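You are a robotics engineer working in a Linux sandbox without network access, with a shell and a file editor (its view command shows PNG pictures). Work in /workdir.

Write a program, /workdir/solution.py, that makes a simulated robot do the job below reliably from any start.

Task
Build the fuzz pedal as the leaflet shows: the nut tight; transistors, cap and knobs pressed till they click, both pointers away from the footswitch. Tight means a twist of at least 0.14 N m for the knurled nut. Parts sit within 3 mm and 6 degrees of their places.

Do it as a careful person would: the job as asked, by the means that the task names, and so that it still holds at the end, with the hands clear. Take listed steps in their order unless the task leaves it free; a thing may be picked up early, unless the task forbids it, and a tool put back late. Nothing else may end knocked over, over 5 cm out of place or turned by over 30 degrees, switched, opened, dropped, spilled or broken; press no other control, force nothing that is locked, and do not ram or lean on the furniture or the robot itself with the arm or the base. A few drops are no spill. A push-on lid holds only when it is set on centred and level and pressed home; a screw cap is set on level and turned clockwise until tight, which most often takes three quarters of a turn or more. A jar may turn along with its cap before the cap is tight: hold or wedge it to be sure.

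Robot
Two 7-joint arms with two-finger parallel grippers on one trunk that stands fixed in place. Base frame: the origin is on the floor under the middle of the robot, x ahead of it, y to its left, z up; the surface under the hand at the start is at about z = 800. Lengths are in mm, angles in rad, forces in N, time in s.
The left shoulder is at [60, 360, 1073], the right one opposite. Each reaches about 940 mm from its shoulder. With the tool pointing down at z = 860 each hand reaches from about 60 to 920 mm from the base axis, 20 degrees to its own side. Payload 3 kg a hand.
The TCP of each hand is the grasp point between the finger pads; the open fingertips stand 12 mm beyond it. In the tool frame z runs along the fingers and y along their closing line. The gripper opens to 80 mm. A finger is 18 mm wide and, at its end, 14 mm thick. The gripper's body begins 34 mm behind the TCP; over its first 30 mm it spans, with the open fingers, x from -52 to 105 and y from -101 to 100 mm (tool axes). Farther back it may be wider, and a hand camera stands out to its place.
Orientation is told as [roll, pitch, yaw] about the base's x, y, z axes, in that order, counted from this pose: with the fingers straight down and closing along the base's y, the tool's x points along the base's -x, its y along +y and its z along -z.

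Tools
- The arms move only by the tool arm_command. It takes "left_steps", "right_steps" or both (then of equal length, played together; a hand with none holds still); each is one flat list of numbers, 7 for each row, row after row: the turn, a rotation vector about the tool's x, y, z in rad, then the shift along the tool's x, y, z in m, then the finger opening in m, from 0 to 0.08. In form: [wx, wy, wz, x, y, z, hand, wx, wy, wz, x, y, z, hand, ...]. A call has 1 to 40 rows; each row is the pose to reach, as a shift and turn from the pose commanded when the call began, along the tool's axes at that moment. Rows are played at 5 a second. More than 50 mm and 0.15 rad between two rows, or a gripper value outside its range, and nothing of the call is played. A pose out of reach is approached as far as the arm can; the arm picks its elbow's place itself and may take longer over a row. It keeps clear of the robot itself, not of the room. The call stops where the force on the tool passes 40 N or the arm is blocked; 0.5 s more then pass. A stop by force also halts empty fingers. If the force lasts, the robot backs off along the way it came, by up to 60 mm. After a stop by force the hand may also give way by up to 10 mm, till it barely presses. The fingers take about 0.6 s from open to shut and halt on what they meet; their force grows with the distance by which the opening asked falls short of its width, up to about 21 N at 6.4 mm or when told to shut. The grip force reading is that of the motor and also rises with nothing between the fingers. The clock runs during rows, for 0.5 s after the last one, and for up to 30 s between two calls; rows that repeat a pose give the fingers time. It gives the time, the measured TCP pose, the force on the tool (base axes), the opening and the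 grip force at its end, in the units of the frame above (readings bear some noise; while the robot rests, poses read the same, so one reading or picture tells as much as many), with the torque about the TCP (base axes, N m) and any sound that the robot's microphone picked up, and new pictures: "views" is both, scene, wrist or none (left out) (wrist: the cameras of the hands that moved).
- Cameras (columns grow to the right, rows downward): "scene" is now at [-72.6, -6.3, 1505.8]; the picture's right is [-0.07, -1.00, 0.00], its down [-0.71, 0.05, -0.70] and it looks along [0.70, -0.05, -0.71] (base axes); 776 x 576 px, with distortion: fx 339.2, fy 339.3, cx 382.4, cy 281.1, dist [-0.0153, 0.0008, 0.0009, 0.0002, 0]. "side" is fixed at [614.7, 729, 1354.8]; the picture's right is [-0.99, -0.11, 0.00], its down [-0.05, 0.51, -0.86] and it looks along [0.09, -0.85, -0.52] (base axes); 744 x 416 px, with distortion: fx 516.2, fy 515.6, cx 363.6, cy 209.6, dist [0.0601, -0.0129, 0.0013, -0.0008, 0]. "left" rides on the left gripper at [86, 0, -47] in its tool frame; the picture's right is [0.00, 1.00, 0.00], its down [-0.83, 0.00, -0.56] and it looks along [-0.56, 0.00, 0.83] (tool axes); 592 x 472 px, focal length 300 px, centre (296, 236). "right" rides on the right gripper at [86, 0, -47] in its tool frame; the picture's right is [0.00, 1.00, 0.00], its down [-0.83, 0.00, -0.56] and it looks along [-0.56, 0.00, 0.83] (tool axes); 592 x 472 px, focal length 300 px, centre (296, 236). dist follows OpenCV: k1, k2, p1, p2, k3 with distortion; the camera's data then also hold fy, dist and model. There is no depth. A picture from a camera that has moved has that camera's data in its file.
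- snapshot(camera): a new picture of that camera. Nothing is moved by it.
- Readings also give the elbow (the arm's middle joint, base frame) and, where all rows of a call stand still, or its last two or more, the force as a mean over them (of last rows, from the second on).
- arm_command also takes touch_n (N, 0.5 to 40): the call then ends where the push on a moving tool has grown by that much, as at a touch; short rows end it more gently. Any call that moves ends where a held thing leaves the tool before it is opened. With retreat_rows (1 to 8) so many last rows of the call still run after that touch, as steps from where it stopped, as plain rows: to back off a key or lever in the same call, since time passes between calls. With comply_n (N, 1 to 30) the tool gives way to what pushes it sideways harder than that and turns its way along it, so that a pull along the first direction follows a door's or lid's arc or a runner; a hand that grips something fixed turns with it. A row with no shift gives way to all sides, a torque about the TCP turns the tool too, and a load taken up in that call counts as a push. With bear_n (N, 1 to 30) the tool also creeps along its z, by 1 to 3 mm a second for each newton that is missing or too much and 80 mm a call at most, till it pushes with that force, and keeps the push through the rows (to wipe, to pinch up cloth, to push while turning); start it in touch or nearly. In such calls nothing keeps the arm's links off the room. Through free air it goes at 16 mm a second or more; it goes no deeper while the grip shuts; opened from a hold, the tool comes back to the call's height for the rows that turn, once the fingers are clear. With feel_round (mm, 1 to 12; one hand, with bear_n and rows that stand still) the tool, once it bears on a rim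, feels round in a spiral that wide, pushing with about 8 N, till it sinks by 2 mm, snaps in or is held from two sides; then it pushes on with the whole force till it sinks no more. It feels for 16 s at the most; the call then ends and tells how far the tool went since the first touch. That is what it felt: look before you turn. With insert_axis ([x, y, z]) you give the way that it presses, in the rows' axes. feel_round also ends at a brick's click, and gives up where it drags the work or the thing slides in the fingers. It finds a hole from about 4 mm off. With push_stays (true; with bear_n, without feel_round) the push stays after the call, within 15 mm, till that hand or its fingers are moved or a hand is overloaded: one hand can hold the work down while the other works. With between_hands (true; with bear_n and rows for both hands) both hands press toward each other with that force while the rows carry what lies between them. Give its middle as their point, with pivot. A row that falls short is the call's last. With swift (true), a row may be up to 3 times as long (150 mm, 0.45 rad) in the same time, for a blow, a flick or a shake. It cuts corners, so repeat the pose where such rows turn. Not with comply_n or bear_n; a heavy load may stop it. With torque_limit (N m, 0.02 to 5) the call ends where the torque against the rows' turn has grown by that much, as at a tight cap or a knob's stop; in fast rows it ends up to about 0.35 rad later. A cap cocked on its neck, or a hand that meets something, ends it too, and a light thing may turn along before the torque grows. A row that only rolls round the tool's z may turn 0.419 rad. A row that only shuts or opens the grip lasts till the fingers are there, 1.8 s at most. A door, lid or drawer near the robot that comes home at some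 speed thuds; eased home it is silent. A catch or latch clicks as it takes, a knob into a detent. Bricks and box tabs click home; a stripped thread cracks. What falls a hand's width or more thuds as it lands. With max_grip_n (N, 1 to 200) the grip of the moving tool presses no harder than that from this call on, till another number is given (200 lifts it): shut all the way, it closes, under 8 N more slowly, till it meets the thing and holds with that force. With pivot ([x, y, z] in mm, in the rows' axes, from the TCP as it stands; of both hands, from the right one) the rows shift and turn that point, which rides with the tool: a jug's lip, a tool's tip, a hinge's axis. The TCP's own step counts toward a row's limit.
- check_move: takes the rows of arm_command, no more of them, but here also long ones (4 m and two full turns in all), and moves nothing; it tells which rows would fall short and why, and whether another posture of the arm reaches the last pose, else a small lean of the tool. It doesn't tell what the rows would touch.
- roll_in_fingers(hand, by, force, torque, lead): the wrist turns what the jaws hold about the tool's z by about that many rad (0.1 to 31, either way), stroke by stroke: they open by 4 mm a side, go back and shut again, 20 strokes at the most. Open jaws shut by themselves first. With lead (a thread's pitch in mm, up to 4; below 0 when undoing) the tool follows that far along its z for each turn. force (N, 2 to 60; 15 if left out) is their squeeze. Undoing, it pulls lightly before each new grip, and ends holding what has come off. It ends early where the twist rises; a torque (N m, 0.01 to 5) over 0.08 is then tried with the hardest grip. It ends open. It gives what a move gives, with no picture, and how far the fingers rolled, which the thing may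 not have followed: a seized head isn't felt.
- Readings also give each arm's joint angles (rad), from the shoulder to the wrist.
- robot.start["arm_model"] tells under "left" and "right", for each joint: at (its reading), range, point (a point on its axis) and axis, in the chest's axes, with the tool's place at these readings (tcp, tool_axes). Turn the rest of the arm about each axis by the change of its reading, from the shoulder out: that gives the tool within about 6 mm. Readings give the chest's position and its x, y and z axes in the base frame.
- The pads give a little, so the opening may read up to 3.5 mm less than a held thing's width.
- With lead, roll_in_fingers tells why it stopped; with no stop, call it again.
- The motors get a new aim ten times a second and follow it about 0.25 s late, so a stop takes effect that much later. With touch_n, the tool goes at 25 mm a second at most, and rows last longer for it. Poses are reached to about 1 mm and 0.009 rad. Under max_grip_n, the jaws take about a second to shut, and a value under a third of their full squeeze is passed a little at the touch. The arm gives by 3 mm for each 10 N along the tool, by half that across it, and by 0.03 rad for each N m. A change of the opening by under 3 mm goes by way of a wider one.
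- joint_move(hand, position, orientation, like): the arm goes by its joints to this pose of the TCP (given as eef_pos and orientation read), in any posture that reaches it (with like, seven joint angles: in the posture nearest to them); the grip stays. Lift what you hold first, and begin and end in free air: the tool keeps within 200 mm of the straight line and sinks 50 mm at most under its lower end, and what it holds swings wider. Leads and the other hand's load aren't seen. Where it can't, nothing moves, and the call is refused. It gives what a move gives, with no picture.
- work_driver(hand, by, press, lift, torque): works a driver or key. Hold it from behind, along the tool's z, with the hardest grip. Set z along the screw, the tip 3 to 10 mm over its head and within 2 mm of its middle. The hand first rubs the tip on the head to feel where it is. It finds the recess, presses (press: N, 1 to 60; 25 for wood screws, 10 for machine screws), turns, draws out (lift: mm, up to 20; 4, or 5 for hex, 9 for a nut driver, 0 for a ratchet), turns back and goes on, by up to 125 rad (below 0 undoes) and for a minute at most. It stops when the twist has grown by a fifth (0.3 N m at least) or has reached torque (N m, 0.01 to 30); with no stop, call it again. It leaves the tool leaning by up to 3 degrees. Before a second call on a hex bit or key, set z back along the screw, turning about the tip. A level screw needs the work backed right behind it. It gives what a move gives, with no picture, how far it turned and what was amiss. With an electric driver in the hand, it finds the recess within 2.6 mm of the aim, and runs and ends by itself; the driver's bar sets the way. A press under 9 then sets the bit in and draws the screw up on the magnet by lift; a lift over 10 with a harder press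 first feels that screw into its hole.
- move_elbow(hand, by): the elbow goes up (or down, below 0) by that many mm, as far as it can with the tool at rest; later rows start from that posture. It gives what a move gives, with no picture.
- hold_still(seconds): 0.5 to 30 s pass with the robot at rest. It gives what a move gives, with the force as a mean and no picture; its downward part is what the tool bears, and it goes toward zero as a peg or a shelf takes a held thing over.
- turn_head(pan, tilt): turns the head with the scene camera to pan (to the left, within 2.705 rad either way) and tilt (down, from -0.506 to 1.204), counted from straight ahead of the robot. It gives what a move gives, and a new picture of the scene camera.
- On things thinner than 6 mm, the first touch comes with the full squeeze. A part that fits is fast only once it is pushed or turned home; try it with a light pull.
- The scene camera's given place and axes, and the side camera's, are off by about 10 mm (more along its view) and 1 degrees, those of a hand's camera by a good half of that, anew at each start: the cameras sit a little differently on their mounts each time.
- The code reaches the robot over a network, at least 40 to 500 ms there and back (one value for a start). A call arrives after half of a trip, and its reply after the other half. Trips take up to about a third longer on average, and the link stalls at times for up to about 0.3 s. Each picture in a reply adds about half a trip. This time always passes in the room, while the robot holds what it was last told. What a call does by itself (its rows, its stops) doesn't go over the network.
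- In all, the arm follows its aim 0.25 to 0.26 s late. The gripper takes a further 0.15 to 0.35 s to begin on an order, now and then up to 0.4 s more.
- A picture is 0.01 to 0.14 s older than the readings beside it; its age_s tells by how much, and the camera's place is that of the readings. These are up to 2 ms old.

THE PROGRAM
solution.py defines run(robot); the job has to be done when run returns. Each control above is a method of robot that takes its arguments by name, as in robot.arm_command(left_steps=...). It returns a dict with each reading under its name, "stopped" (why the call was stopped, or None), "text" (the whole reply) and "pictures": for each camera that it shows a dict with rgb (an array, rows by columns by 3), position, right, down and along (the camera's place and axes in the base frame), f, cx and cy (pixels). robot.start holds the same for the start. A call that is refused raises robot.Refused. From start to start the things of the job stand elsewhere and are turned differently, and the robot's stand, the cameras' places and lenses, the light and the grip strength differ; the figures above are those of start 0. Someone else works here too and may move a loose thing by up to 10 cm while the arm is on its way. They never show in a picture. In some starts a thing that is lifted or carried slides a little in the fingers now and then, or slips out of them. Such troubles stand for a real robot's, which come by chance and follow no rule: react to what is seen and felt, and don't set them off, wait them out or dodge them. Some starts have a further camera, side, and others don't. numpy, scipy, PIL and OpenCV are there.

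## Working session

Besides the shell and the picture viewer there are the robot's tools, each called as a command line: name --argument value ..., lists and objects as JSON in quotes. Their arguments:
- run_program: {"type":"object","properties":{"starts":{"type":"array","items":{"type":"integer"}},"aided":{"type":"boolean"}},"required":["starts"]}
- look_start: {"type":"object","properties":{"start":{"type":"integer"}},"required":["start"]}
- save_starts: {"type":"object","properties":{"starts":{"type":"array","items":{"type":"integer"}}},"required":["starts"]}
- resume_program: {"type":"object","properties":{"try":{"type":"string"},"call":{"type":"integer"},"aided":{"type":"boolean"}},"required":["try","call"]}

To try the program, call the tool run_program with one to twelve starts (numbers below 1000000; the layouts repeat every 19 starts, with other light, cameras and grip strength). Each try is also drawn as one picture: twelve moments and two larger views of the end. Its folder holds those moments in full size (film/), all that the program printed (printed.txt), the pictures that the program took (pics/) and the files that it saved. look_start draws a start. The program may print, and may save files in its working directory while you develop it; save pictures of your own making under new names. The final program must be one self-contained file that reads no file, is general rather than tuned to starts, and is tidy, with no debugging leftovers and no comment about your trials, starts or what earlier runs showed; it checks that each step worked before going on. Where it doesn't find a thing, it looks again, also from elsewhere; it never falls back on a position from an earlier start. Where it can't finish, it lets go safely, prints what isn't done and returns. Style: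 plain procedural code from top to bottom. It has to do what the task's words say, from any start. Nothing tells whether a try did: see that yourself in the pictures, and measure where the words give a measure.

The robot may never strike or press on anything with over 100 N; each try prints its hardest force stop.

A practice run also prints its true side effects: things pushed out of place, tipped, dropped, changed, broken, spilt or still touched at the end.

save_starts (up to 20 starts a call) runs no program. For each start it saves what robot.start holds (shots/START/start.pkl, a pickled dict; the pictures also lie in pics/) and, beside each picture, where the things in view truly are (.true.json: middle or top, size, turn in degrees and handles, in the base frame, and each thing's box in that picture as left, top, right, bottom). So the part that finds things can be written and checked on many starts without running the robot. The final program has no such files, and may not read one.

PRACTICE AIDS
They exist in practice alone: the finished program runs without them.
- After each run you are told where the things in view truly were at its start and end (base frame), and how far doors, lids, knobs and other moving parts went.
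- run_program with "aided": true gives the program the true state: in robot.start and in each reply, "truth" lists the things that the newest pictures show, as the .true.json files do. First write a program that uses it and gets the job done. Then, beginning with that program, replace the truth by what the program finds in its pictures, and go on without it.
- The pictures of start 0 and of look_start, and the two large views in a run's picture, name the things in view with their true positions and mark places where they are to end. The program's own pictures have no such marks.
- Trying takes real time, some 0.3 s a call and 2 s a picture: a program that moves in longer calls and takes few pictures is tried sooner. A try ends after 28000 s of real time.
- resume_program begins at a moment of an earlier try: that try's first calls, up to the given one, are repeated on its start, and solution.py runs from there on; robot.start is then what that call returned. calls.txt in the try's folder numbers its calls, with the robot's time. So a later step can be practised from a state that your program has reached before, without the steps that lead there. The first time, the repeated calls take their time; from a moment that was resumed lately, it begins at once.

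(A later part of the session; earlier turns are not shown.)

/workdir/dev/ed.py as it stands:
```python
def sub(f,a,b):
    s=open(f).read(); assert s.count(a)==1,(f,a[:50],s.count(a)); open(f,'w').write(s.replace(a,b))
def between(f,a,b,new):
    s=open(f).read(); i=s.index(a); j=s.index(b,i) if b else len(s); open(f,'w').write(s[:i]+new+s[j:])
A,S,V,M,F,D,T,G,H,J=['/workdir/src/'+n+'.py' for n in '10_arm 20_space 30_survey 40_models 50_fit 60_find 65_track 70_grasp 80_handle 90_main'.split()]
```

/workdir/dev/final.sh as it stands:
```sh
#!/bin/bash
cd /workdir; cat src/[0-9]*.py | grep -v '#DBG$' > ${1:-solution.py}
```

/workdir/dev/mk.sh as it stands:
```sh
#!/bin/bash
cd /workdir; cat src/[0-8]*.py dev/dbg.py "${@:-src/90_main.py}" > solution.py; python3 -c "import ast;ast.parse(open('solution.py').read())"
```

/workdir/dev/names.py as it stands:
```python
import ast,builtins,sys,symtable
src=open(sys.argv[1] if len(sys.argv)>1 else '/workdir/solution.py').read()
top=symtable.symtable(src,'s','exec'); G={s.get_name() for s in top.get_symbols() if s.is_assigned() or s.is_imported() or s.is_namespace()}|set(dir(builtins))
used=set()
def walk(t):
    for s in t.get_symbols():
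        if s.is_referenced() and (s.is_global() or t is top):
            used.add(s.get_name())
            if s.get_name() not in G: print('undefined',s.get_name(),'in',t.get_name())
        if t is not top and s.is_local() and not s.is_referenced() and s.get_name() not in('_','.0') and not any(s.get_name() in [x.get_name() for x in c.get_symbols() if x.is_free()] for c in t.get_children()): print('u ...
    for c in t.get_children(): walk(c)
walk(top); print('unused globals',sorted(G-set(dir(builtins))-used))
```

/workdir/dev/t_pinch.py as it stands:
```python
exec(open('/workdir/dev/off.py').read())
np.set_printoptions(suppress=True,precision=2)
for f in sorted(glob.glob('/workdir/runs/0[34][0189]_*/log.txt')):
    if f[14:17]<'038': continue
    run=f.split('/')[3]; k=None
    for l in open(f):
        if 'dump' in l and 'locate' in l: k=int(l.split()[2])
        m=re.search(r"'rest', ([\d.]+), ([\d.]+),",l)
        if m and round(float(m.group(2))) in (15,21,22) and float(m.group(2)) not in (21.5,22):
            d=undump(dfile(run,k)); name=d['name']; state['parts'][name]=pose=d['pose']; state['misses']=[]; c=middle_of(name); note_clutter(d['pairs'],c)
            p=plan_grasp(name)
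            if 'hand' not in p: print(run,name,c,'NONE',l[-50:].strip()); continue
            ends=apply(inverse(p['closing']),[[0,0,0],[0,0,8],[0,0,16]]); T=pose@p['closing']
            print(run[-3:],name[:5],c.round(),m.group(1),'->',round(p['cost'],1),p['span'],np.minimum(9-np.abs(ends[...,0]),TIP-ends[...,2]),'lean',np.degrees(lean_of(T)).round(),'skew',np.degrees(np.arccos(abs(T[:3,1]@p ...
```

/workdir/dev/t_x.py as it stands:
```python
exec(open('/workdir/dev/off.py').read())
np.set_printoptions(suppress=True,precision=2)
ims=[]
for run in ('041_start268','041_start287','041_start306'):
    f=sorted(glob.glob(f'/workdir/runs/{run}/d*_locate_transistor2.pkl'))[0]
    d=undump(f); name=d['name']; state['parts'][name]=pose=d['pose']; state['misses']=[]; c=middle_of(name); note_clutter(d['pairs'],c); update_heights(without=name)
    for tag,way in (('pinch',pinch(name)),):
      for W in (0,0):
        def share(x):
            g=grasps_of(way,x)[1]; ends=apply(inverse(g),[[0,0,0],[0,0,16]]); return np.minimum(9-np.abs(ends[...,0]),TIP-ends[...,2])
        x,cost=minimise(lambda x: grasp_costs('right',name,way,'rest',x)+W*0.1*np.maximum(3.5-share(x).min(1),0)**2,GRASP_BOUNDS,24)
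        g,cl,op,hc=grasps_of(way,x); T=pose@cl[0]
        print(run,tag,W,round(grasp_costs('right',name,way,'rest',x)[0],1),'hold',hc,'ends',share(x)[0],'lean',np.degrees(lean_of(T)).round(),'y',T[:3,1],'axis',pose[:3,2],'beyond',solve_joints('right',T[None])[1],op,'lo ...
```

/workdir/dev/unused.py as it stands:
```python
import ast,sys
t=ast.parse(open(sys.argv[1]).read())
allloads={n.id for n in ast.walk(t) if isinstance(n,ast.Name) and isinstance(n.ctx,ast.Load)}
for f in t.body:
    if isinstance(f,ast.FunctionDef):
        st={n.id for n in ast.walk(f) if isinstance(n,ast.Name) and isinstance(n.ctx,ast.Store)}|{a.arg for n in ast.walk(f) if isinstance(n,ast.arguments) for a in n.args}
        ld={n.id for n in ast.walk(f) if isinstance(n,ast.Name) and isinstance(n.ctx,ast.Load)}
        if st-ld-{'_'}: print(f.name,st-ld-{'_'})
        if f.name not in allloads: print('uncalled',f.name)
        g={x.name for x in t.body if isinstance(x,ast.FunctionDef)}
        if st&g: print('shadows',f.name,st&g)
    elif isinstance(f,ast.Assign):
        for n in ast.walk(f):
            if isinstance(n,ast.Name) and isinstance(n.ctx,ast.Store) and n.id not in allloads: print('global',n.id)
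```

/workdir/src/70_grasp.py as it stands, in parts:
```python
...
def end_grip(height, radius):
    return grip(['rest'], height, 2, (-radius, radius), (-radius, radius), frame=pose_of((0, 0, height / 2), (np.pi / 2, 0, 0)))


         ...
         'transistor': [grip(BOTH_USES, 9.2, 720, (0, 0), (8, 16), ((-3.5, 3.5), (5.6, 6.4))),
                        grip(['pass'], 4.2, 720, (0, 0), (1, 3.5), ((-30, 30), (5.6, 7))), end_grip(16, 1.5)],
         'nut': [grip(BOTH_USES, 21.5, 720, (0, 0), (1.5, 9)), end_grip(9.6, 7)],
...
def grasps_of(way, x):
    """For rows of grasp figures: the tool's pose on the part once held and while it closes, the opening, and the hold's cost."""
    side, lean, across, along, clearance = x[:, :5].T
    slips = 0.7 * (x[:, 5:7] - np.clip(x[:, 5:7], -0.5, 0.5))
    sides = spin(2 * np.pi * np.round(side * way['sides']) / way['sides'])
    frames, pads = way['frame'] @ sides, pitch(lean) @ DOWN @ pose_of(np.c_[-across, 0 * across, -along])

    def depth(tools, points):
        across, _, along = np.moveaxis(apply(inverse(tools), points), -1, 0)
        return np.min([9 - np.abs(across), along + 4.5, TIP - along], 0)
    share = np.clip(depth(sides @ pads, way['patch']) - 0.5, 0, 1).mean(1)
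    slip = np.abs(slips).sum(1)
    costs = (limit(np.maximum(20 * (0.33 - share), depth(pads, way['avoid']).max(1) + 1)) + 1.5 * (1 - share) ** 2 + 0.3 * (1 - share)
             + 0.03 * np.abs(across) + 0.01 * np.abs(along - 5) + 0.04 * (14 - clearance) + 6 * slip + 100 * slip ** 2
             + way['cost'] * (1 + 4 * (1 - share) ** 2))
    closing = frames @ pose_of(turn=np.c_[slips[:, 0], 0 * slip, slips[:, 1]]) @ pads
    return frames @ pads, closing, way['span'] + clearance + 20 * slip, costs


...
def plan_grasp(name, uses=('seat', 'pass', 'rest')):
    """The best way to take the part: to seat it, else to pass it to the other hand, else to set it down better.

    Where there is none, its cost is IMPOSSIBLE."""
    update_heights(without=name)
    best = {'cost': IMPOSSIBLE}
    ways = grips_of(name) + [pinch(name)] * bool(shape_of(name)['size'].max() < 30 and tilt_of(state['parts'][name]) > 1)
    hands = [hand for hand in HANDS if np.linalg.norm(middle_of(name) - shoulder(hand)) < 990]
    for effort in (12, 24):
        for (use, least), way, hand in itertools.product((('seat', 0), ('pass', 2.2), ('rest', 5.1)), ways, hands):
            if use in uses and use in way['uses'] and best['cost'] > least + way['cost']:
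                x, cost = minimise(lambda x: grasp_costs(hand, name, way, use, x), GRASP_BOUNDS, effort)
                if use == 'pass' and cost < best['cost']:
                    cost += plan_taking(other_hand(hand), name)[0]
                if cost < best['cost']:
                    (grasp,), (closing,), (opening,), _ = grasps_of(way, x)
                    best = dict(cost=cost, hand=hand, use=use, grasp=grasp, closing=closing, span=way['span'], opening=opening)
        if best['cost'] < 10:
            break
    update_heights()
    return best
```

```bash
cd /workdir; python3 - <<'E'
exec(open('/workdir/dev/ed.py').read())
sub(G,"""    share = np.clip(depth(sides @ pads, way['patch']) - 0.5, 0, 1).mean(1)
""","""    depths = depth(sides @ pads, way['patch'])
    share = np.clip(depths - 0.5, 0, 1).mean(1)
""")
sub(G,"way['cost'] * (1 + 4 * (1 - share) ** 2))","way['cost'] * (0.5 + 0.17 * np.mean(np.clip(3 - depths, 0, 4) ** 2, 1)))")
sub(G,"(5.6, 7))), end_grip(16, 1.5)],","(5.6, 7)))],")
sub(G,"best['cost'] > least + way['cost']:","best['cost'] > least + way['cost'] / 2:")
E
export OMP_NUM_THREADS=1; python3 dev/t_x.py & python3 dev/t_pinch.py > /tmp/a1; wait; cat /tmp/a1
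```

```text
041_start268 pinch 0 10.6 hold [3.09] ends [3.16 1.05] lean 44.0 y [-0.11 -0.99 -0.  ] axis [ 0.29  0.95 -0.09] beyond [-1.25] [28.97] low 801.0 [4.15]
041_start268 pinch 0 10.8 hold [3.67] ends [2.88 0.48] lean 43.0 y [-0.07 -1.   -0.  ] axis [ 0.29  0.95 -0.09] beyond [-1.6] [27.77] low 801.3 [6.58]
041_start287 pinch 0 10.1 hold [2.95] ends [2.75 1.34] lean 44.0 y [-0.09 -1.   -0.  ] axis [ 0.27  0.96 -0.09] beyond [-1.19] [29.] low 801.0 [5.6]
041_start287 pinch 0 10.1 hold [3.05] ends [2.78 1.13] lean 43.0 y [-0.07 -1.   -0.  ] axis [ 0.27  0.96 -0.09] beyond [-1.3] [29.] low 801.0 [6.35]
041_start306 pinch 0 10.1 hold [3.19] ends [2.93 0.9 ] lean 43.0 y [-0.06 -1.    0.  ] axis [ 0.27  0.96 -0.09] beyond [-1.39] [29.] low 801.0 [6.45]
041_start306 pinch 0 10.1 hold [2.95] ends [2.67 1.42] lean 44.0 y [-0.09 -1.   -0.  ] axis [ 0.27  0.96 -0.09] beyond [-0.84] [29.] low 801.0 [5.65]
211 trans [ 942. -172.  804.] 10.2 -> 12.6 15.0 [ 1.16  1.51 -0.34] lean 43.0 skew 17.0
211 trans [ 942. -172.  803.] 13.4 -> 13.7 15.0 [ 1.55  1.02 -0.52] lean 44.0 skew 12.0
211 trans [ 943. -172.  805.] 14.8 -> 10.8 15.0 [3.16 2.57 1.12] lean 44.0 skew 11.0
223 trans [ 877. -174.  805.] 12.3 -> 14.7 15.0 [-0.64  3.1  -1.08] lean 50.0 skew 45.0
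233 trans [716.  68. 840.] 9.3 -> 11.2 15.0 [ 4.94  1.53 -4.93] lean 20.0 skew 58.0
242 trans [ 877. -174.  805.] 11.5 -> 14.0 15.0 [-0.68  2.93 -0.87] lean 49.0 skew 43.0
230 trans [ 942. -172.  805.] 9.9 -> 10.2 15.0 [3.13 2.53 0.93] lean 43.0 skew 12.0
230 trans [ 942. -172.  805.] 12.7 -> 10.4 15.0 [3.36 2.55 1.2 ] lean 44.0 skew 10.0
230 trans [ 943. -158.  805.] 12.2 -> 15.7 15.0 [ 1.94  0.15 -1.63] lean 44.0 skew 14.0
249 trans [ 942. -172.  805.] 9.8 -> 10.2 15.0 [2.75 2.76 1.07] lean 43.0 skew 13.0
261 trans [ 844. -141.  803.] 9.5 -> 10.6 9.2 [-7.48  0.51  0.77] lean 5.0 skew 90.0
268 trans [ 942. -172.  805.] 9.9 -> 10.6 15.0 [3.12 2.62 1.09] lean 44.0 skew 12.0
041_start268 transistor 2 [ 954.11 -185.54  805.4 ] NONE ransistor 2 ('right', 'rest', 10.8, 15.0, 29, 45)
268 trans [ 953. -188.  805.] 12.9 -> 13.3 15.0 [ 0.4   1.43 -4.02] lean 45.0 skew 61.0
268 trans [ 953. -188.  805.] 14.7 -> 13.3 15.0 [ 0.25  1.65 -3.68] lean 45.0 skew 59.0
268 trans [ 953. -188.  805.] 17.0 -> 13.2 15.0 [ 0.22  1.7  -3.66] lean 45.0 skew 59.0
287 trans [ 942. -172.  805.] 9.7 -> 10.1 15.0 [2.88 2.64 0.94] lean 43.0 skew 13.0
306 trans [ 942. -172.  805.] 9.7 -> 10.1 15.0 [2.65 3.   1.45] lean 44.0 skew 12.0
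```

```bash
cd /workdir && dev/mk.sh && python3 dev/names.py | grep undefined; dev/final.sh /tmp/final.py; python3 dev/unused.py /tmp/final.py; wc -l solution.py /tmp/final.py; cp -r src dev/src_ctx13
```

```text
search {'score'}
look_again {'attempt'}
uncalled run
  1983 solution.py
  1907 /tmp/final.py
  3890 total
```

```bash
cd /workdir && cat src/90_main.py
```

```text
# ---------------------------------------------------------------- the job

def move_aside(robot, name):
    """Brings a loose part to a roomy place on the mat."""
    for _ in range(5):
        if not locate(robot, name):
            return
        plan = plan_with_room(name, ['rest'])
        log(' ASIDE', name, plan['cost'])  #DBG
        if plan['cost'] > AWKWARD and shove(robot, name):
            continue
        if plan['cost'] >= IMPOSSIBLE:
            return
        if pick(robot, name, plan):
            set_down(robot, plan['hand'])
            return


def fetch_early(robot):
    """Moves the parts that would be hard to reach behind the pedal by the time they are needed."""
    loose, later = dict(state['parts']), {}
    for name in SEATS:
        if name in loose and name != 'board':
            later[name] = plan_grasp(name)['cost']
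        state['parts'][name] = raised(seat_of(name), -SEATS[name][2])
    state['parts'] = loose
    update_heights()
    log(' later', np.round(list(later.values()), 1))  #DBG
    for name, cost in later.items():
        if name in state['parts'] and (cost >= IMPOSSIBLE or (cost > 4 and cost > plan_grasp(name)['cost'] + 1.5)):
            move_aside(robot, name)


def plan_with_room(name, uses=('seat', 'pass', 'rest')):
    """Plans a grasp. If there is none, plans again without the low things seen round the part, which may be false."""
    plan = plan_grasp(name, uses)
    if plan['cost'] >= IMPOSSIBLE:
        near = cv2.dilate(modelled_heights([name]), disc(30)) > TABLE_Z
        state['clutter'][near & (state['clutter'] < MAT_Z + 12)] = 0
        plan = plan_grasp(name, uses)
        log(' NO PLAN', name, plan['cost'])  #DBG
    return plan


def make_room(robot, name):
    """For a part that can't be grasped: moves its nearest loose neighbour away, or else has the part sought anew."""
    gaps = {other: np.linalg.norm(apply(pose, shape_of(other)['edges'][:, 0]) - middle_of(name), axis=1).min()
            for other, pose in state['parts'].items() if other not in state['fitted'] + ['mat', name]}
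    if min(gaps.values(), default=np.inf) < 90:
        move_aside(robot, min(gaps, key=gaps.get))
    else:
        doubt(name)


def fit_part(robot, name, attempt):
    """One attempt to bring a part onto its seat, or at least to a place from which that can be done."""
    if not locate(robot, name):
        return
    if attempt > 0:
        inspect(robot, *[name] * bool(sits(name)))
    if next_step() != (fit_part, name):
        return
    plan = plan_with_room(name)
    log(' plan', name, 'hand' in plan and (plan['hand'], plan['use'], round(plan['cost'], 1), plan['span'], round(plan['opening']), round(np.degrees(lean_of(state['parts'][name] @ plan['closing'])))))  #DBG
    if plan['cost'] > AWKWARD and shove(robot, name):
        return
    if plan['cost'] >= IMPOSSIBLE:
        make_room(robot, name)
    if plan['cost'] >= IMPOSSIBLE or not pick(robot, name, plan):
        return
    hand = hand_over(robot, plan['hand']) if plan['use'] == 'pass' else plan['hand']
    if hand is not None and plan['use'] != 'rest' and insert(robot, hand):
        inspect(robot, name)
    for hand in list(state['held']):
        set_down(robot, hand)


def look_again(robot, name, attempt):
    """A part that has clicked home can't be taken off again. If it still looks wrong, that is only noted."""
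    state['parts'][name] = seat_of(name)
    inspect(robot, name)
    if name not in state['fitted']:
        state['fitted'].append(name)
        state['askew'].add(name)


def press_home(robot, name, attempt):
    """Presses a cap or knob till it clicks; the transistors both at once, since the board would tip under one.

    What is all the way down and stays silent under the hardest push has clicked before."""
    names, clicks = (TRANSISTORS, 0) if name in TRANSISTORS else ((name,), state['clicks'])
    press_down(robot, names, min(18 + 6 * attempt, 30))
    inspect(robot, *names)
    if state['clicks'] >= clicks + len(names) or (attempt >= 2 and all(map(is_home, names))):
        state['fastened'] += names


def tighten_nut(robot, name, attempt):
    tight = turn_nut(robot, max(0.185 - 0.008 * attempt, 0.15))
    inspect(robot, name)
    if tight and is_home(name):
        state['fastened'].append(name)


FASTENINGS = {'transistor 2': press_home, 'nut': tighten_nut, 'cap': press_home, 'cream knob': press_home, 'blue knob': press_home}
ATTEMPTS = {fit_part: 14, look_again: 10, press_home: 4, tighten_nut: 6}


def next_step():
    """The first step of the leaflet that isn't done: an action and the part's name."""
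    for name in SEATS:
        if name not in state['fitted']:
            return look_again if name in state['fastened'] else fit_part, name
        if name in FASTENINGS and name not in state['fastened']:
            return FASTENINGS[name], name
    return None


def build(robot):
    """Does the leaflet's steps in their order. Returns what went wrong, or None."""
    high = overview(robot)
    calibrate(sum(high, []))
    find_mat(sum(high, []))
    if 'mat' not in state['parts']:
        return 'the work mat was not found'
    note_clutter(high)
    survey(robot, high)
    if not any(locate(robot, 'base') for _ in range(3)):
        return 'the base was not found'
    state['parts']['base'][2, 3] = MAT_Z
    fetch_early(robot)
    attempts = {}
    while next_step():
        action, name = step = next_step()
        attempts[step] = attempts.get(step, -1) + 1
        if attempts[step] == ATTEMPTS[action]:
            return f"the {name} could not be {'fitted' if action is fit_part else 'fastened'}"
        log('STEP', action.__name__, name, attempts[step])  #DBG
        action(robot, name, attempts[step])
    return None


def run(robot):
    start_state(robot)
    try:
        trouble = build(robot)
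    except robot.Refused as refusal:
        trouble = f'a move was refused ({refusal})'
    for hand in list(state['held']):
        set_down(robot, hand)
    for hand in HANDS:
        travel(robot, hand, PARKED[hand])
    undone = [name for name in SEATS if name not in state['fitted'] or name in FASTENINGS and name not in state['fastened']]
    print('The pedal is built.' if trouble is None else f"Stopped, as {trouble}. Not done: {', '.join(undone)}.")
    if state['askew']:
        print(f"These have clicked home but look askew: {', '.join(state['askew'])}.")
    log('END', trouble, state['askew'])  #DBG
```

run_program --starts '[325,344,318,322,307,308,309,310,311,312,313,314]'

```text
start 325: the program ran to its end; ended at 1223 s after 701 calls; force stops 0; side effects: none; picture: runs/043_start325/film.png
truly, at the start (base frame, mm): fuzz circuit board middle [809.0, -150.0, 840.0], turned -90.0 degrees; nine volt battery middle [680.0, -166.0, 820.0], turned -108.0 degrees; pedal cover middle [718.0, 158.0, 829.0], turned -16.0 degrees; germanium transistor middle [942.0, -172.0, 805.0], turned -20.0 degrees; germanium transistor middle [717.0, -107.0, 820.0], turned 179.0 degrees; knurled nut middle [890.0, -56.0, 805.0], turned 175.0 degrees; footswitch cap middle [644.0, -272.0, 806.0], turned 57.0 degrees; pointer knob middle [642.0, -5.0, 808.0], turned -126.0 degrees; pointer knob middle [807.0, 234.0, 808.0], turned 87.0 degrees; pedal base middle [765.0, -50.0, 846.0], turned -90.0 degrees; pedal work board middle [765.0, -50.0, 810.0], turned -90.0 degrees; hook-up wire middle [910.0, 138.0, 802.0], turned -90.0 degrees; fuzz pedal leaflet middle [765.0, -535.0, 933.0], turned -90.0 degrees; soldering iron middle [1015.0, 270.0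, 848.0], turned -90.0 degrees; pedal circuit board middle [965.0, 140.0, 810.0], turned -90.0 degrees; jack plug middle [918.0, -310.0, 807.0], turned -90.0 degrees
truly, at the end (base frame, mm): fuzz circuit board middle [795.0, -42.0, 846.0], turned -85.0 degrees; nine volt battery middle [736.0, -47.0, 828.0], turned -86.0 degrees; pedal cover middle [762.0, -45.0, 837.0], turned -86.0 degrees; germanium transistor middle [779.0, -29.0, 838.0], turned 150.0 degrees; knurled nut middle [704.0, -49.0, 859.0], turned -147.0 degrees; footswitch cap middle [704.0, -49.0, 878.0], turned 23.0 degrees; pointer knob middle [816.0, -26.0, 864.0], turned -86.0 degrees; pointer knob middle [818.0, -54.0, 864.0], turned -87.0 degrees
truly, parts that move: cable tester out socket turns from 0 (shut) to 30 (open) degrees: 0 at the start, 0 to 0 on the way, 0 at the end; cable tester test button slides from 0 (shut) to 3 (open) mm: -0 at the start, -0 to -0 on the way, -0 at the end; cable tester in socket turns from 0 (shut) to 30 (open) degrees: 0 at the start, 0 to 0 on the way, 0 at the end
The pedal is built.

start 344: the program ran to its end; ended at 2047 s after 1093 calls; force stops 0; side effects: none; picture: runs/043_start344/film.png
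truly, at the start (base frame, mm): fuzz circuit board middle [809.0, -150.0, 840.0], turned -90.0 degrees; nine volt battery middle [680.0, -166.0, 820.0], turned -108.0 degrees; pedal cover middle [718.0, 158.0, 829.0], turned -16.0 degrees; germanium transistor middle [942.0, -171.0, 805.0], turned -20.0 degrees; germanium transistor middle [717.0, -107.0, 820.0], turned 179.0 degrees; knurled nut middle [891.0, -55.0, 805.0], turned 175.0 degrees; footswitch cap middle [644.0, -272.0, 806.0], turned 57.0 degrees; pointer knob middle [642.0, -5.0, 808.0], turned -126.0 degrees; pointer knob middle [807.0, 234.0, 808.0], turned 87.0 degrees; fuzz pedal leaflet middle [765.0, -535.0, 933.0], turned -90.0 degrees; hook-up wire middle [910.0, 138.0, 802.0], turned -90.0 degrees; pedal base middle [765.0, -50.0, 846.0], turned -90.0 degrees
truly, at the end (base frame, mm): fuzz circuit board middle [799.0, -51.0, 846.0], turned -90.0 degrees; nine volt battery middle [739.0, -52.0, 828.0], turned -90.0 degrees; pedal cover middle [766.0, -52.0, 837.0], turned -90.0 degrees; germanium transistor middle [783.0, -65.0, 838.0], turned -167.0 degrees; germanium transistor middle [783.0, -37.0, 838.0], turned -43.0 degrees; knurled nut middle [706.0, -51.0, 859.0], turned 152.0 degrees; footswitch cap middle [706.0, -51.0, 878.0], turned -15.0 degrees; pointer knob middle [820.0, -36.0, 864.0], turned -89.0 degrees; pointer knob middle [820.0, -65.0, 864.0], turned -88.0 degrees
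truly, parts that move: cable tester out socket turns from 0 (shut) to 30 (open) degrees: 0 at the start, 0 to 0 on the way, 0 at the end; cable tester test button slides from 0 (shut) to 3 (open) mm: -0 at the start, -0 to -0 on the way, -0 at the end; cable tester in socket turns from 0 (shut) to 30 (open) degrees: 0 at the start, 0 to 0 on the way, 0 at the end
The pedal is built.

start 318: the program ran to its end; ended at 3224 s after 1144 calls; force stops 0; side effects: none; picture: runs/043_start318/film.png
truly, at the start (base frame, mm): fuzz circuit board middle [760.0, -50.0, 840.0], turned -90.0 degrees; nine volt battery middle [896.0, -50.0, 808.0], turned 81.0 degrees; pedal cover middle [715.0, 155.0, 829.0], turned -90.0 degrees; germanium transistor middle [877.0, -175.0, 806.0], turned 135.0 degrees; germanium transistor middle [591.0, 112.0, 808.0], turned -84.0 degrees; knurled nut middle [763.0, 255.0, 817.0], turned 46.0 degrees; footswitch cap middle [601.0, -116.0, 806.0], turned -40.0 degrees; pointer knob middle [721.0, 333.0, 808.0], turned -56.0 degrees; pointer knob middle [592.0, -29.0, 810.0], turned -72.0 degrees; pedal base middle [715.0, 50.0, 846.0], turned -90.0 degrees; fuzz pedal leaflet middle [715.0, -435.0, 933.0], turned -90.0 degrees; pedal work board middle [715.0, 50.0, 810.0], turned -90.0 degrees; jack plug middle [868.0, -210.0, 807.0], turned -90.0 degrees; jack plug middle [868.0, -250.0, 807.0], turned -90.0 degrees; hook-up wire middle [860.0, 238.0, 802.0], turned -90.0 degrees; jack plug middle [889.0, -119.0, 807.0], turned -102.0 degrees
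truly, at the end (base frame, mm): fuzz circuit board middle [747.0, 51.0, 846.0], turned -90.0 degrees; nine volt battery middle [896.0, -50.0, 808.0], turned 81.0 degrees; pedal cover middle [715.0, 155.0, 829.0], turned -90.0 degrees; germanium transistor middle [895.0, -197.0, 806.0], turned -61.0 degrees; germanium transistor middle [732.0, 65.0, 843.0], turned 143.0 degrees; knurled nut middle [763.0, 255.0, 817.0], turned 46.0 degrees; footswitch cap middle [601.0, -116.0, 806.0], turned -40.0 degrees; pointer knob middle [721.0, 333.0, 808.0], turned -56.0 degrees; pointer knob middle [592.0, -29.0, 810.0], turned -72.0 degrees
truly, parts that move: cable tester test button slides from 0 (shut) to 3 (open) mm: -0 at the start, -0 to -0 on the way, -0 at the end; cable tester out socket turns from 0 (shut) to 30 (open) degrees: 0 at the start, 0 to 0 on the way, 0 at the end; cable tester in socket turns from 0 (shut) to 30 (open) degrees: 0 at the start, 0 to 0 on the way, 0 at the end; soldering station heat knob turns from 0 (shut) to 120 (open) degrees: 0 at the start, 0 to 0 on the way, 0 at the end
Stopped, as the transistor 2 could not be fitted. Not done: transistor 2, battery, cover, nut, cap, cream knob, blue knob.

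start 322: the program ran to its end; ended at 2540 s after 1296 calls; force stops 0; side effects: none; picture: runs/043_start322/film.png
truly, at the start (base frame, mm): fuzz circuit board middle [809.0, -100.0, 840.0], turned -90.0 degrees; nine volt battery middle [725.0, 110.0, 820.0], turned 75.0 degrees; pedal cover middle [811.0, 149.0, 829.0], turned 178.0 degrees; germanium transistor middle [761.0, -57.0, 820.0], turned -100.0 degrees; germanium transistor middle [769.0, -250.0, 820.0], turned -179.0 degrees; knurled nut middle [897.0, 233.0, 805.0], turned -30.0 degrees; footswitch cap middle [888.0, -4.0, 806.0], turned -105.0 degrees; pointer knob middle [712.0, 190.0, 820.0], turned 55.0 degrees; pointer knob middle [653.0, 54.0, 814.0], turned -178.0 degrees; fuzz pedal leaflet middle [765.0, -485.0, 933.0], turned -90.0 degrees; pedal base middle [765.0, 0.0, 846.0], turned -90.0 degrees; pedal work board middle [765.0, 0.0, 810.0], turned -90.0 degrees
truly, at the end (base frame, mm): fuzz circuit board middle [799.0, 0.0, 846.0], turned -90.0 degrees; nine volt battery middle [740.0, -1.0, 828.0], turned -90.0 degrees; pedal cover middle [767.0, -1.0, 837.0], turned -90.0 degrees; germanium transistor middle [784.0, 14.0, 837.0], turned -163.0 degrees; knurled nut middle [707.0, 0.0, 859.0], turned 28.0 degrees; footswitch cap middle [765.0, 40.0, 821.0], turned -130.0 degrees; pointer knob middle [713.0, 190.0, 820.0], turned 55.0 degrees; pointer knob middle [653.0, 54.0, 814.0], turned -178.0 degrees
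truly, parts that move: cable tester test button slides from 0 (shut) to 3 (open) mm: -0 at the start, -0 to -0 on the way, -0 at the end; cable tester out socket turns from 0 (shut) to 30 (open) degrees: 0 at the start, 0 to 0 on the way, 0 at the end; cable tester in socket turns from 0 (shut) to 30 (open) degrees: 0 at the start, 0 to 0 on the way, 0 at the end
Stopped, as the cap could not be fitted. Not done: cap, cream knob, blue knob.

start 307: the program ran to its end; ended at 1503 s after 743 calls; force stops 0; side effects: none; picture: runs/043_start307/film.png
truly, at the start (base frame, mm): fuzz circuit board middle [760.0, 0.0, 840.0], turned -90.0 degrees; nine volt battery middle [863.0, -18.0, 814.0], turned -54.0 degrees; pedal cover middle [715.0, 205.0, 829.0], turned -90.0 degrees; germanium transistor middle [667.0, -47.0, 820.0], turned -56.0 degrees; germanium transistor middle [857.0, 124.0, 808.0], turned 90.0 degrees; knurled nut middle [726.0, 400.0, 805.0], turned 57.0 degrees; footswitch cap middle [625.0, -29.0, 818.0], turned 0.0 degrees; pointer knob middle [844.0, 198.0, 808.0], turned 72.0 degrees; pointer knob middle [677.0, 390.0, 808.0], turned -60.0 degrees; fuzz pedal leaflet middle [715.0, -385.0, 933.0], turned -90.0 degrees; jack plug middle [864.0, -175.0, 807.0], turned -81.0 degrees; jack plug middle [868.0, -199.0, 807.0], turned -88.0 degrees; pedal base middle [715.0, 100.0, 846.0], turned -90.0 degrees; cell tester middle [900.0, -320.0, 814.0], turned -90.0 degrees; jack plug middle [864.0, -51.0, 807.0], turned -127.0 degrees; pedal work board middle [715.0, 100.0, 810.0], turned -90.0 degrees
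truly, at the end (base frame, mm): fuzz circuit board middle [749.0, 97.0, 846.0], turned -92.0 degrees; nine volt battery middle [689.0, 97.0, 828.0], turned -92.0 degrees; pedal cover middle [717.0, 97.0, 837.0], turned -92.0 degrees; germanium transistor middle [734.0, 111.0, 837.0], turned -163.0 degrees; germanium transistor middle [733.0, 83.0, 837.0], turned 149.0 degrees; knurled nut middle [656.0, 99.0, 859.0], turned 24.0 degrees; footswitch cap middle [656.0, 99.0, 880.0], turned 54.0 degrees; pointer knob middle [771.0, 110.0, 864.0], turned -92.0 degrees; pointer knob middle [770.0, 81.0, 864.0], turned -94.0 degrees
truly, parts that move: cable tester test button slides from 0 (shut) to 3 (open) mm: -0 at the start, -0 to -0 on the way, -0 at the end; cable tester in socket turns from 0 (shut) to 30 (open) degrees: 0 at the start, 0 to 0 on the way, 0 at the end; cable tester out socket turns from 0 (shut) to 30 (open) degrees: 0 at the start, 0 to 0 on the way, 0 at the end
The pedal is built.

start 308: the program ran to its end; ended at 2514 s after 1091 calls; force stops 0; side effects: none; picture: runs/043_start308/film.png
truly, at the start (base frame, mm): fuzz circuit board middle [810.0, -100.0, 840.0], turned -90.0 degrees; nine volt battery middle [881.0, -195.0, 816.0], turned -28.0 degrees; pedal cover middle [765.0, 105.0, 829.0], turned -90.0 degrees; germanium transistor middle [656.0, -50.0, 808.0], turned -18.0 degrees; germanium transistor middle [848.0, -242.0, 820.0], turned 42.0 degrees; knurled nut middle [888.0, -5.0, 805.0], turned -90.0 degrees; footswitch cap middle [749.0, -211.0, 818.0], turned 115.0 degrees; pointer knob middle [890.0, 153.0, 808.0], turned -23.0 degrees; pointer knob middle [642.0, 81.0, 810.0], turned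 95.0 degrees; fuzz pedal leaflet middle [765.0, -485.0, 933.0], turned -90.0 degrees; pedal base middle [765.0, 0.0, 846.0], turned -90.0 degrees; pedal work board middle [765.0, 0.0, 810.0], turned -90.0 degrees
truly, at the end (base frame, mm): fuzz circuit board middle [716.0, -50.0, 844.0], turned -58.0 degrees; nine volt battery middle [881.0, -195.0, 816.0], turned -28.0 degrees; pedal cover middle [765.0, 105.0, 829.0], turned -90.0 degrees; germanium transistor middle [710.0, -71.0, 841.0], turned 67.0 degrees; germanium transistor middle [695.0, -61.0, 835.0], turned -134.0 degrees; knurled nut middle [717.0, -84.0, 817.0], turned 1.0 degrees; footswitch cap middle [749.0, -211.0, 818.0], turned 115.0 degrees; pointer knob middle [890.0, 153.0, 808.0], turned -23.0 degrees; pointer knob middle [642.0, 81.0, 810.0], turned 95.0 degrees
truly, parts that move: cable tester test button slides from 0 (shut) to 3 (open) mm: -0 at the start, -0 to -0 on the way, -0 at the end; cable tester out socket turns from 0 (shut) to 30 (open) degrees: 0 at the start, 0 to 0 on the way, 0 at the end; cable tester in socket turns from 0 (shut) to 30 (open) degrees: 0 at the start, 0 to 0 on the way, 0 at the end; soldering station heat knob turns from 0 (shut) to 120 (open) degrees: 0 at the start, 0 to 0 on the way, 0 at the end
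Stopped, as the transistor 1 could not be fitted. Not done: transistor 1, transistor 2, battery, cover, nut, cap, cream knob, blue knob.

start 309: the program ran to its end; ended at 1268 s after 734 calls; force stops 0; side effects: none; picture: runs/043_start309/film.png
truly, at the start (base frame, mm): fuzz circuit board middle [709.0, -50.0, 840.0], turned -90.0 degrees; nine volt battery middle [835.0, -107.0, 816.0], turned 27.0 degrees; pedal cover middle [569.0, -107.0, 829.0], turned -175.0 degrees; germanium transistor middle [542.0, 164.0, 808.0], turned 89.0 degrees; germanium transistor middle [554.0, 47.0, 808.0], turned -89.0 degrees; knurled nut middle [549.0, 328.0, 805.0], turned 17.0 degrees; footswitch cap middle [684.0, -147.0, 818.0], turned 27.0 degrees; pointer knob middle [783.0, 318.0, 808.0], turned 73.0 degrees; pointer knob middle [726.0, 329.0, 808.0], turned -89.0 degrees; fuzz pedal leaflet middle [665.0, -435.0, 933.0], turned -90.0 degrees; pedal base middle [665.0, 50.0, 846.0], turned -90.0 degrees; jack plug middle [818.0, -250.0, 807.0], turned -90.0 degrees; jack plug middle [818.0, -210.0, 807.0], turned -90.0 degrees; pedal work board middle [665.0, 50.0, 810.0], turned -90.0 degrees; cell tester middle [850.0, -370.0, 814.0], turned -90.0 degrees; hook-up wire middle [810.0, 238.0, 802.0], turned -90.0 degrees
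truly, at the end (base frame, mm): fuzz circuit board middle [700.0, 49.0, 846.0], turned -90.0 degrees; nine volt battery middle [639.0, 50.0, 828.0], turned -90.0 degrees; pedal cover middle [667.0, 49.0, 837.0], turned -91.0 degrees; germanium transistor middle [684.0, 63.0, 837.0], turned -39.0 degrees; germanium transistor middle [684.0, 35.0, 838.0], turned -111.0 degrees; knurled nut middle [607.0, 50.0, 859.0], turned 180.0 degrees; footswitch cap middle [607.0, 49.0, 878.0], turned -22.0 degrees; pointer knob middle [721.0, 63.0, 864.0], turned -90.0 degrees; pointer knob middle [721.0, 34.0, 864.0], turned -93.0 degrees; fuzz pedal leaflet middle [665.0, -435.0, 933.0], turned -90.0 degrees
truly, parts that move: cell tester test button slides from 0 (shut) to 3 (open) mm: -0 at the start, -0 to -0 on the way, -0 at the end; cable tester test button slides from 0 (shut) to 3 (open) mm: -0 at the start, -0 to -0 on the way, -0 at the end; cable tester out socket turns from 0 (shut) to 30 (open) degrees: 0 at the start, 0 to 0 on the way, 0 at the end; cable tester in socket turns from 0 (shut) to 30 (open) degrees: 0 at the start, 0 to 0 on the way, 0 at the end
The pedal is built.

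start 310: the program ran to its end; ended at 1537 s after 832 calls; force stops 0; side effects: none; picture: runs/043_start310/film.png
truly, at the start (base frame, mm): fuzz circuit board middle [709.0, -150.0, 840.0], turned -90.0 degrees; nine volt battery middle [631.0, -230.0, 820.0], turned -91.0 degrees; pedal cover middle [665.0, 55.0, 829.0], turned -90.0 degrees; germanium transistor middle [619.0, -103.0, 820.0], turned -170.0 degrees; germanium transistor middle [550.0, -172.0, 808.0], turned -40.0 degrees; knurled nut middle [793.0, 67.0, 805.0], turned -48.0 degrees; footswitch cap middle [572.0, -258.0, 818.0], turned -173.0 degrees; pointer knob middle [795.0, 117.0, 810.0], turned -100.0 degrees; pointer knob middle [778.0, -4.0, 813.0], turned -134.0 degrees; pedal base middle [665.0, -50.0, 846.0], turned -90.0 degrees; pedal work board middle [665.0, -50.0, 810.0], turned -90.0 degrees; hook-up wire middle [810.0, 138.0, 802.0], turned -89.0 degrees; fuzz pedal leaflet middle [665.0, -535.0, 933.0], turned -90.0 degrees; pedal circuit board middle [865.0, 140.0, 810.0], turned -90.0 degrees; soldering iron middle [915.0, 270.0, 848.0], turned -90.0 degrees; cable tester out socket middle [872.0, 20.0, 841.0], turned to 0.0 degrees (shut 0.0, open 30.0)
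truly, at the end (base frame, mm): fuzz circuit board middle [698.0, -50.0, 846.0], turned -90.0 degrees; nine volt battery middle [636.0, -49.0, 828.0], turned -92.0 degrees; pedal cover middle [665.0, -49.0, 837.0], turned -91.0 degrees; germanium transistor middle [682.0, -36.0, 837.0], turned 135.0 degrees; germanium transistor middle [682.0, -64.0, 838.0], turned 9.0 degrees; knurled nut middle [605.0, -48.0, 859.0], turned 166.0 degrees; footswitch cap middle [605.0, -48.0, 880.0], turned 0.0 degrees; pointer knob middle [719.0, -36.0, 864.0], turned -90.0 degrees; pointer knob middle [719.0, -65.0, 864.0], turned -92.0 degrees; fuzz pedal leaflet middle [665.0, -535.0, 933.0], turned -90.0 degrees
truly, parts that move: cable tester out socket turns from 0 (shut) to 30 (open) degrees: 0 at the start, 0 to 0 on the way, 0 at the end; cable tester test button slides from 0 (shut) to 3 (open) mm: -0 at the start, -0 to -0 on the way, -0 at the end; cable tester in socket turns from 0 (shut) to 30 (open) degrees: 0 at the start, 0 to 0 on the way, 0 at the end
The pedal is built.

start 311: the program ran to its end; ended at 1689 s after 786 calls; force stops 0; side effects: none; picture: runs/043_start311/film.png
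truly, at the start (base frame, mm): fuzz circuit board middle [660.0, -200.0, 840.0], turned -90.0 degrees; nine volt battery middle [739.0, -306.0, 808.0], turned 71.0 degrees; pedal cover middle [615.0, 5.0, 829.0], turned -90.0 degrees; germanium transistor middle [611.0, 60.0, 820.0], turned 160.0 degrees; germanium transistor middle [580.0, -268.0, 820.0], turned 130.0 degrees; knurled nut middle [506.0, 26.0, 811.0], turned -80.0 degrees; footswitch cap middle [661.0, -346.0, 818.0], turned -9.0 degrees; pointer knob middle [653.0, 134.0, 820.0], turned 166.0 degrees; pointer knob middle [728.0, -5.0, 814.0], turned 130.0 degrees; fuzz pedal leaflet middle [615.0, -585.0, 933.0], turned -90.0 degrees; soldering iron middle [864.0, 220.0, 848.0], turned -90.0 degrees; hook-up wire middle [760.0, 88.0, 802.0], turned -90.0 degrees; cable tester out socket middle [822.0, -30.0, 841.0], turned to 0.0 degrees (shut 0.0, open 30.0); pedal circuit board middle [815.0, 90.0, 810.0], turned -90.0 degrees; cable tester test button middle [812.0, -80.0, 842.0], slid to -0.0 (shut 0.0, open 3.0); iron stand middle [855.0, 220.0, 827.0], turned -90.0 degrees
truly, at the end (base frame, mm): fuzz circuit board middle [646.0, -101.0, 846.0], turned -91.0 degrees; nine volt battery middle [585.0, -101.0, 828.0], turned -90.0 degrees; pedal cover middle [614.0, -101.0, 837.0], turned -90.0 degrees; germanium transistor middle [630.0, -115.0, 837.0], turned -115.0 degrees; knurled nut middle [554.0, -100.0, 859.0], turned 154.0 degrees; footswitch cap middle [554.0, -100.0, 880.0], turned -37.0 degrees; pointer knob middle [668.0, -87.0, 864.0], turned -90.0 degrees; pointer knob middle [667.0, -116.0, 864.0], turned -91.0 degrees; fuzz pedal leaflet middle [615.0, -585.0, 933.0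], turned -90.0 degrees
truly, parts that move: cable tester out socket turns from 0 (shut) to 30 (open) degrees: 0 at the start, 0 to 0 on the way, 0 at the end; cable tester test button slides from 0 (shut) to 3 (open) mm: -0 at the start, -0 to -0 on the way, -0 at the end; cable tester in socket turns from 0 (shut) to 30 (open) degrees: 0 at the start, 0 to 0 on the way, 0 at the end
The pedal is built.

start 312: the program ran to its end; ended at 1096 s after 650 calls; force stops 0; side effects: none; picture: runs/043_start312/film.png
truly, at the start (base frame, mm): fuzz circuit board middle [760.0, -200.0, 840.0], turned -90.0 degrees; nine volt battery middle [632.0, 115.0, 820.0], turned -85.0 degrees; pedal cover middle [780.0, 113.0, 829.0], turned -96.0 degrees; germanium transistor middle [616.0, -277.0, 820.0], turned -138.0 degrees; germanium transistor middle [788.0, -265.0, 820.0], turned -32.0 degrees; knurled nut middle [845.0, -100.0, 805.0], turned -139.0 degrees; footswitch cap middle [716.0, -273.0, 818.0], turned 162.0 degrees; pointer knob middle [604.0, 174.0, 808.0], turned -69.0 degrees; pointer knob middle [857.0, 47.0, 808.0], turned -158.0 degrees; pedal base middle [715.0, -100.0, 846.0], turned -90.0 degrees; pedal work board middle [715.0, -100.0, 810.0], turned -90.0 degrees; hook-up wire middle [860.0, 88.0, 802.0], turned -90.0 degrees
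truly, at the end (base frame, mm): fuzz circuit board middle [748.0, -101.0, 846.0], turned -90.0 degrees; nine volt battery middle [688.0, -101.0, 828.0], turned -89.0 degrees; pedal cover middle [716.0, -102.0, 837.0], turned -89.0 degrees; germanium transistor middle [732.0, -115.0, 837.0], turned 179.0 degrees; germanium transistor middle [732.0, -87.0, 837.0], turned -31.0 degrees; knurled nut middle [655.0, -102.0, 859.0], turned 120.0 degrees; footswitch cap middle [655.0, -102.0, 878.0], turned -50.0 degrees; pointer knob middle [769.0, -86.0, 864.0], turned -90.0 degrees; pointer knob middle [769.0, -115.0, 864.0], turned -88.0 degrees
truly, parts that move: cable tester out socket turns from 0 (shut) to 30 (open) degrees: 0 at the start, 0 to 0 on the way, 0 at the end; cable tester test button slides from 0 (shut) to 3 (open) mm: -0 at the start, -0 to -0 on the way, -0 at the end; cable tester in socket turns from 0 (shut) to 30 (open) degrees: 0 at the start, 0 to 0 on the way, 0 at the end
The pedal is built.

start 313: the program ran to its end; ended at 1554 s after 804 calls; force stops 0; side effects: none; picture: runs/043_start313/film.png
truly, at the start (base frame, mm): fuzz circuit board middle [759.0, -100.0, 840.0], turned -90.0 degrees; nine volt battery middle [829.0, -117.0, 819.0], turned -88.0 degrees; pedal cover middle [669.0, 164.0, 829.0], turned -26.0 degrees; germanium transistor middle [661.0, -235.0, 820.0], turned -99.0 degrees; germanium transistor middle [636.0, -133.0, 820.0], turned -150.0 degrees; knurled nut middle [851.0, 128.0, 805.0], turned 38.0 degrees; footswitch cap middle [810.0, -176.0, 818.0], turned -153.0 degrees; pointer knob middle [603.0, -23.0, 808.0], turned -160.0 degrees; pointer knob middle [837.0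, 241.0, 808.0], turned -133.0 degrees; fuzz pedal leaflet middle [715.0, -485.0, 933.0], turned -90.0 degrees; pedal base middle [715.0, 0.0, 846.0], turned -90.0 degrees; pedal work board middle [715.0, 0.0, 810.0], turned -90.0 degrees; jack plug middle [868.0, -260.0, 807.0], turned -90.0 degrees; jack plug middle [868.0, -300.0, 807.0], turned -90.0 degrees; jack plug middle [868.0, -165.0, 807.0], turned -90.0 degrees; jack plug middle [868.0, -125.0, 807.0], turned -90.0 degrees
truly, at the end (base frame, mm): fuzz circuit board middle [748.0, -3.0, 846.0], turned -92.0 degrees; nine volt battery middle [687.0, -4.0, 828.0], turned -89.0 degrees; pedal cover middle [716.0, -4.0, 837.0], turned -91.0 degrees; germanium transistor middle [733.0, -17.0, 838.0], turned -100.0 degrees; germanium transistor middle [733.0, 11.0, 837.0], turned -160.0 degrees; knurled nut middle [655.0, -3.0, 859.0], turned -73.0 degrees; footswitch cap middle [655.0, -3.0, 878.0], turned -84.0 degrees; pointer knob middle [770.0, 11.0, 864.0], turned -89.0 degrees; pointer knob middle [769.0, -18.0, 864.0], turned -91.0 degrees
truly, parts that move: cable tester test button slides from 0 (shut) to 3 (open) mm: -0 at the start, -0 to -0 on the way, -0 at the end; cable tester out socket turns from 0 (shut) to 30 (open) degrees: 0 at the start, 0 to 0 on the way, 0 at the end; cable tester in socket turns from 0 (shut) to 30 (open) degrees: 0 at the start, 0 to 0 on the way, 0 at the end
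The pedal is built.

start 314: the program ran to its end; ended at 1255 s after 667 calls; force stops 0; side effects: none; picture: runs/043_start314/film.png
truly, at the start (base frame, mm): fuzz circuit board middle [760.0, -200.0, 840.0], turned -90.0 degrees; nine volt battery middle [610.0, -282.0, 819.0], turned 170.0 degrees; pedal cover middle [673.0, 80.0, 829.0], turned -83.0 degrees; germanium transistor middle [835.0, -179.0, 808.0], turned -71.0 degrees; germanium transistor middle [730.0, -311.0, 820.0], turned -176.0 degrees; knurled nut middle [850.0, -72.0, 805.0], turned -73.0 degrees; footswitch cap middle [592.0, -177.0, 806.0], turned -160.0 degrees; pointer knob middle [828.0, 39.0, 814.0], turned 44.0 degrees; pointer knob middle [783.0, 157.0, 820.0], turned 53.0 degrees; pedal base middle [715.0, -100.0, 846.0], turned -90.0 degrees; pedal work board middle [715.0, -100.0, 810.0], turned -90.0 degrees
truly, at the end (base frame, mm): fuzz circuit board middle [745.0, -100.0, 846.0], turned -89.0 degrees; pedal cover middle [713.0, -99.0, 837.0], turned -91.0 degrees; germanium transistor middle [730.0, -114.0, 838.0], turned -126.0 degrees; germanium transistor middle [730.0, -86.0, 838.0], turned 83.0 degrees; knurled nut middle [653.0, -99.0, 859.0], turned 13.0 degrees; footswitch cap middle [653.0, -99.0, 878.0], turned -72.0 degrees; pointer knob middle [767.0, -85.0, 864.0], turned -89.0 degrees; pointer knob middle [767.0, -114.0, 864.0], turned -89.0 degrees
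truly, parts that move: cable tester out socket turns from 0 (shut) to 30 (open) degrees: 0 at the start, 0 to 0 on the way, 0 at the end; cable tester test button slides from 0 (shut) to 3 (open) mm: -0 at the start, -0 to -0 on the way, -0 at the end; cable tester in socket turns from 0 (shut) to 30 (open) degrees: 0 at the start, 0 to 0 on the way, 0 at the end
The pedal is built.
```

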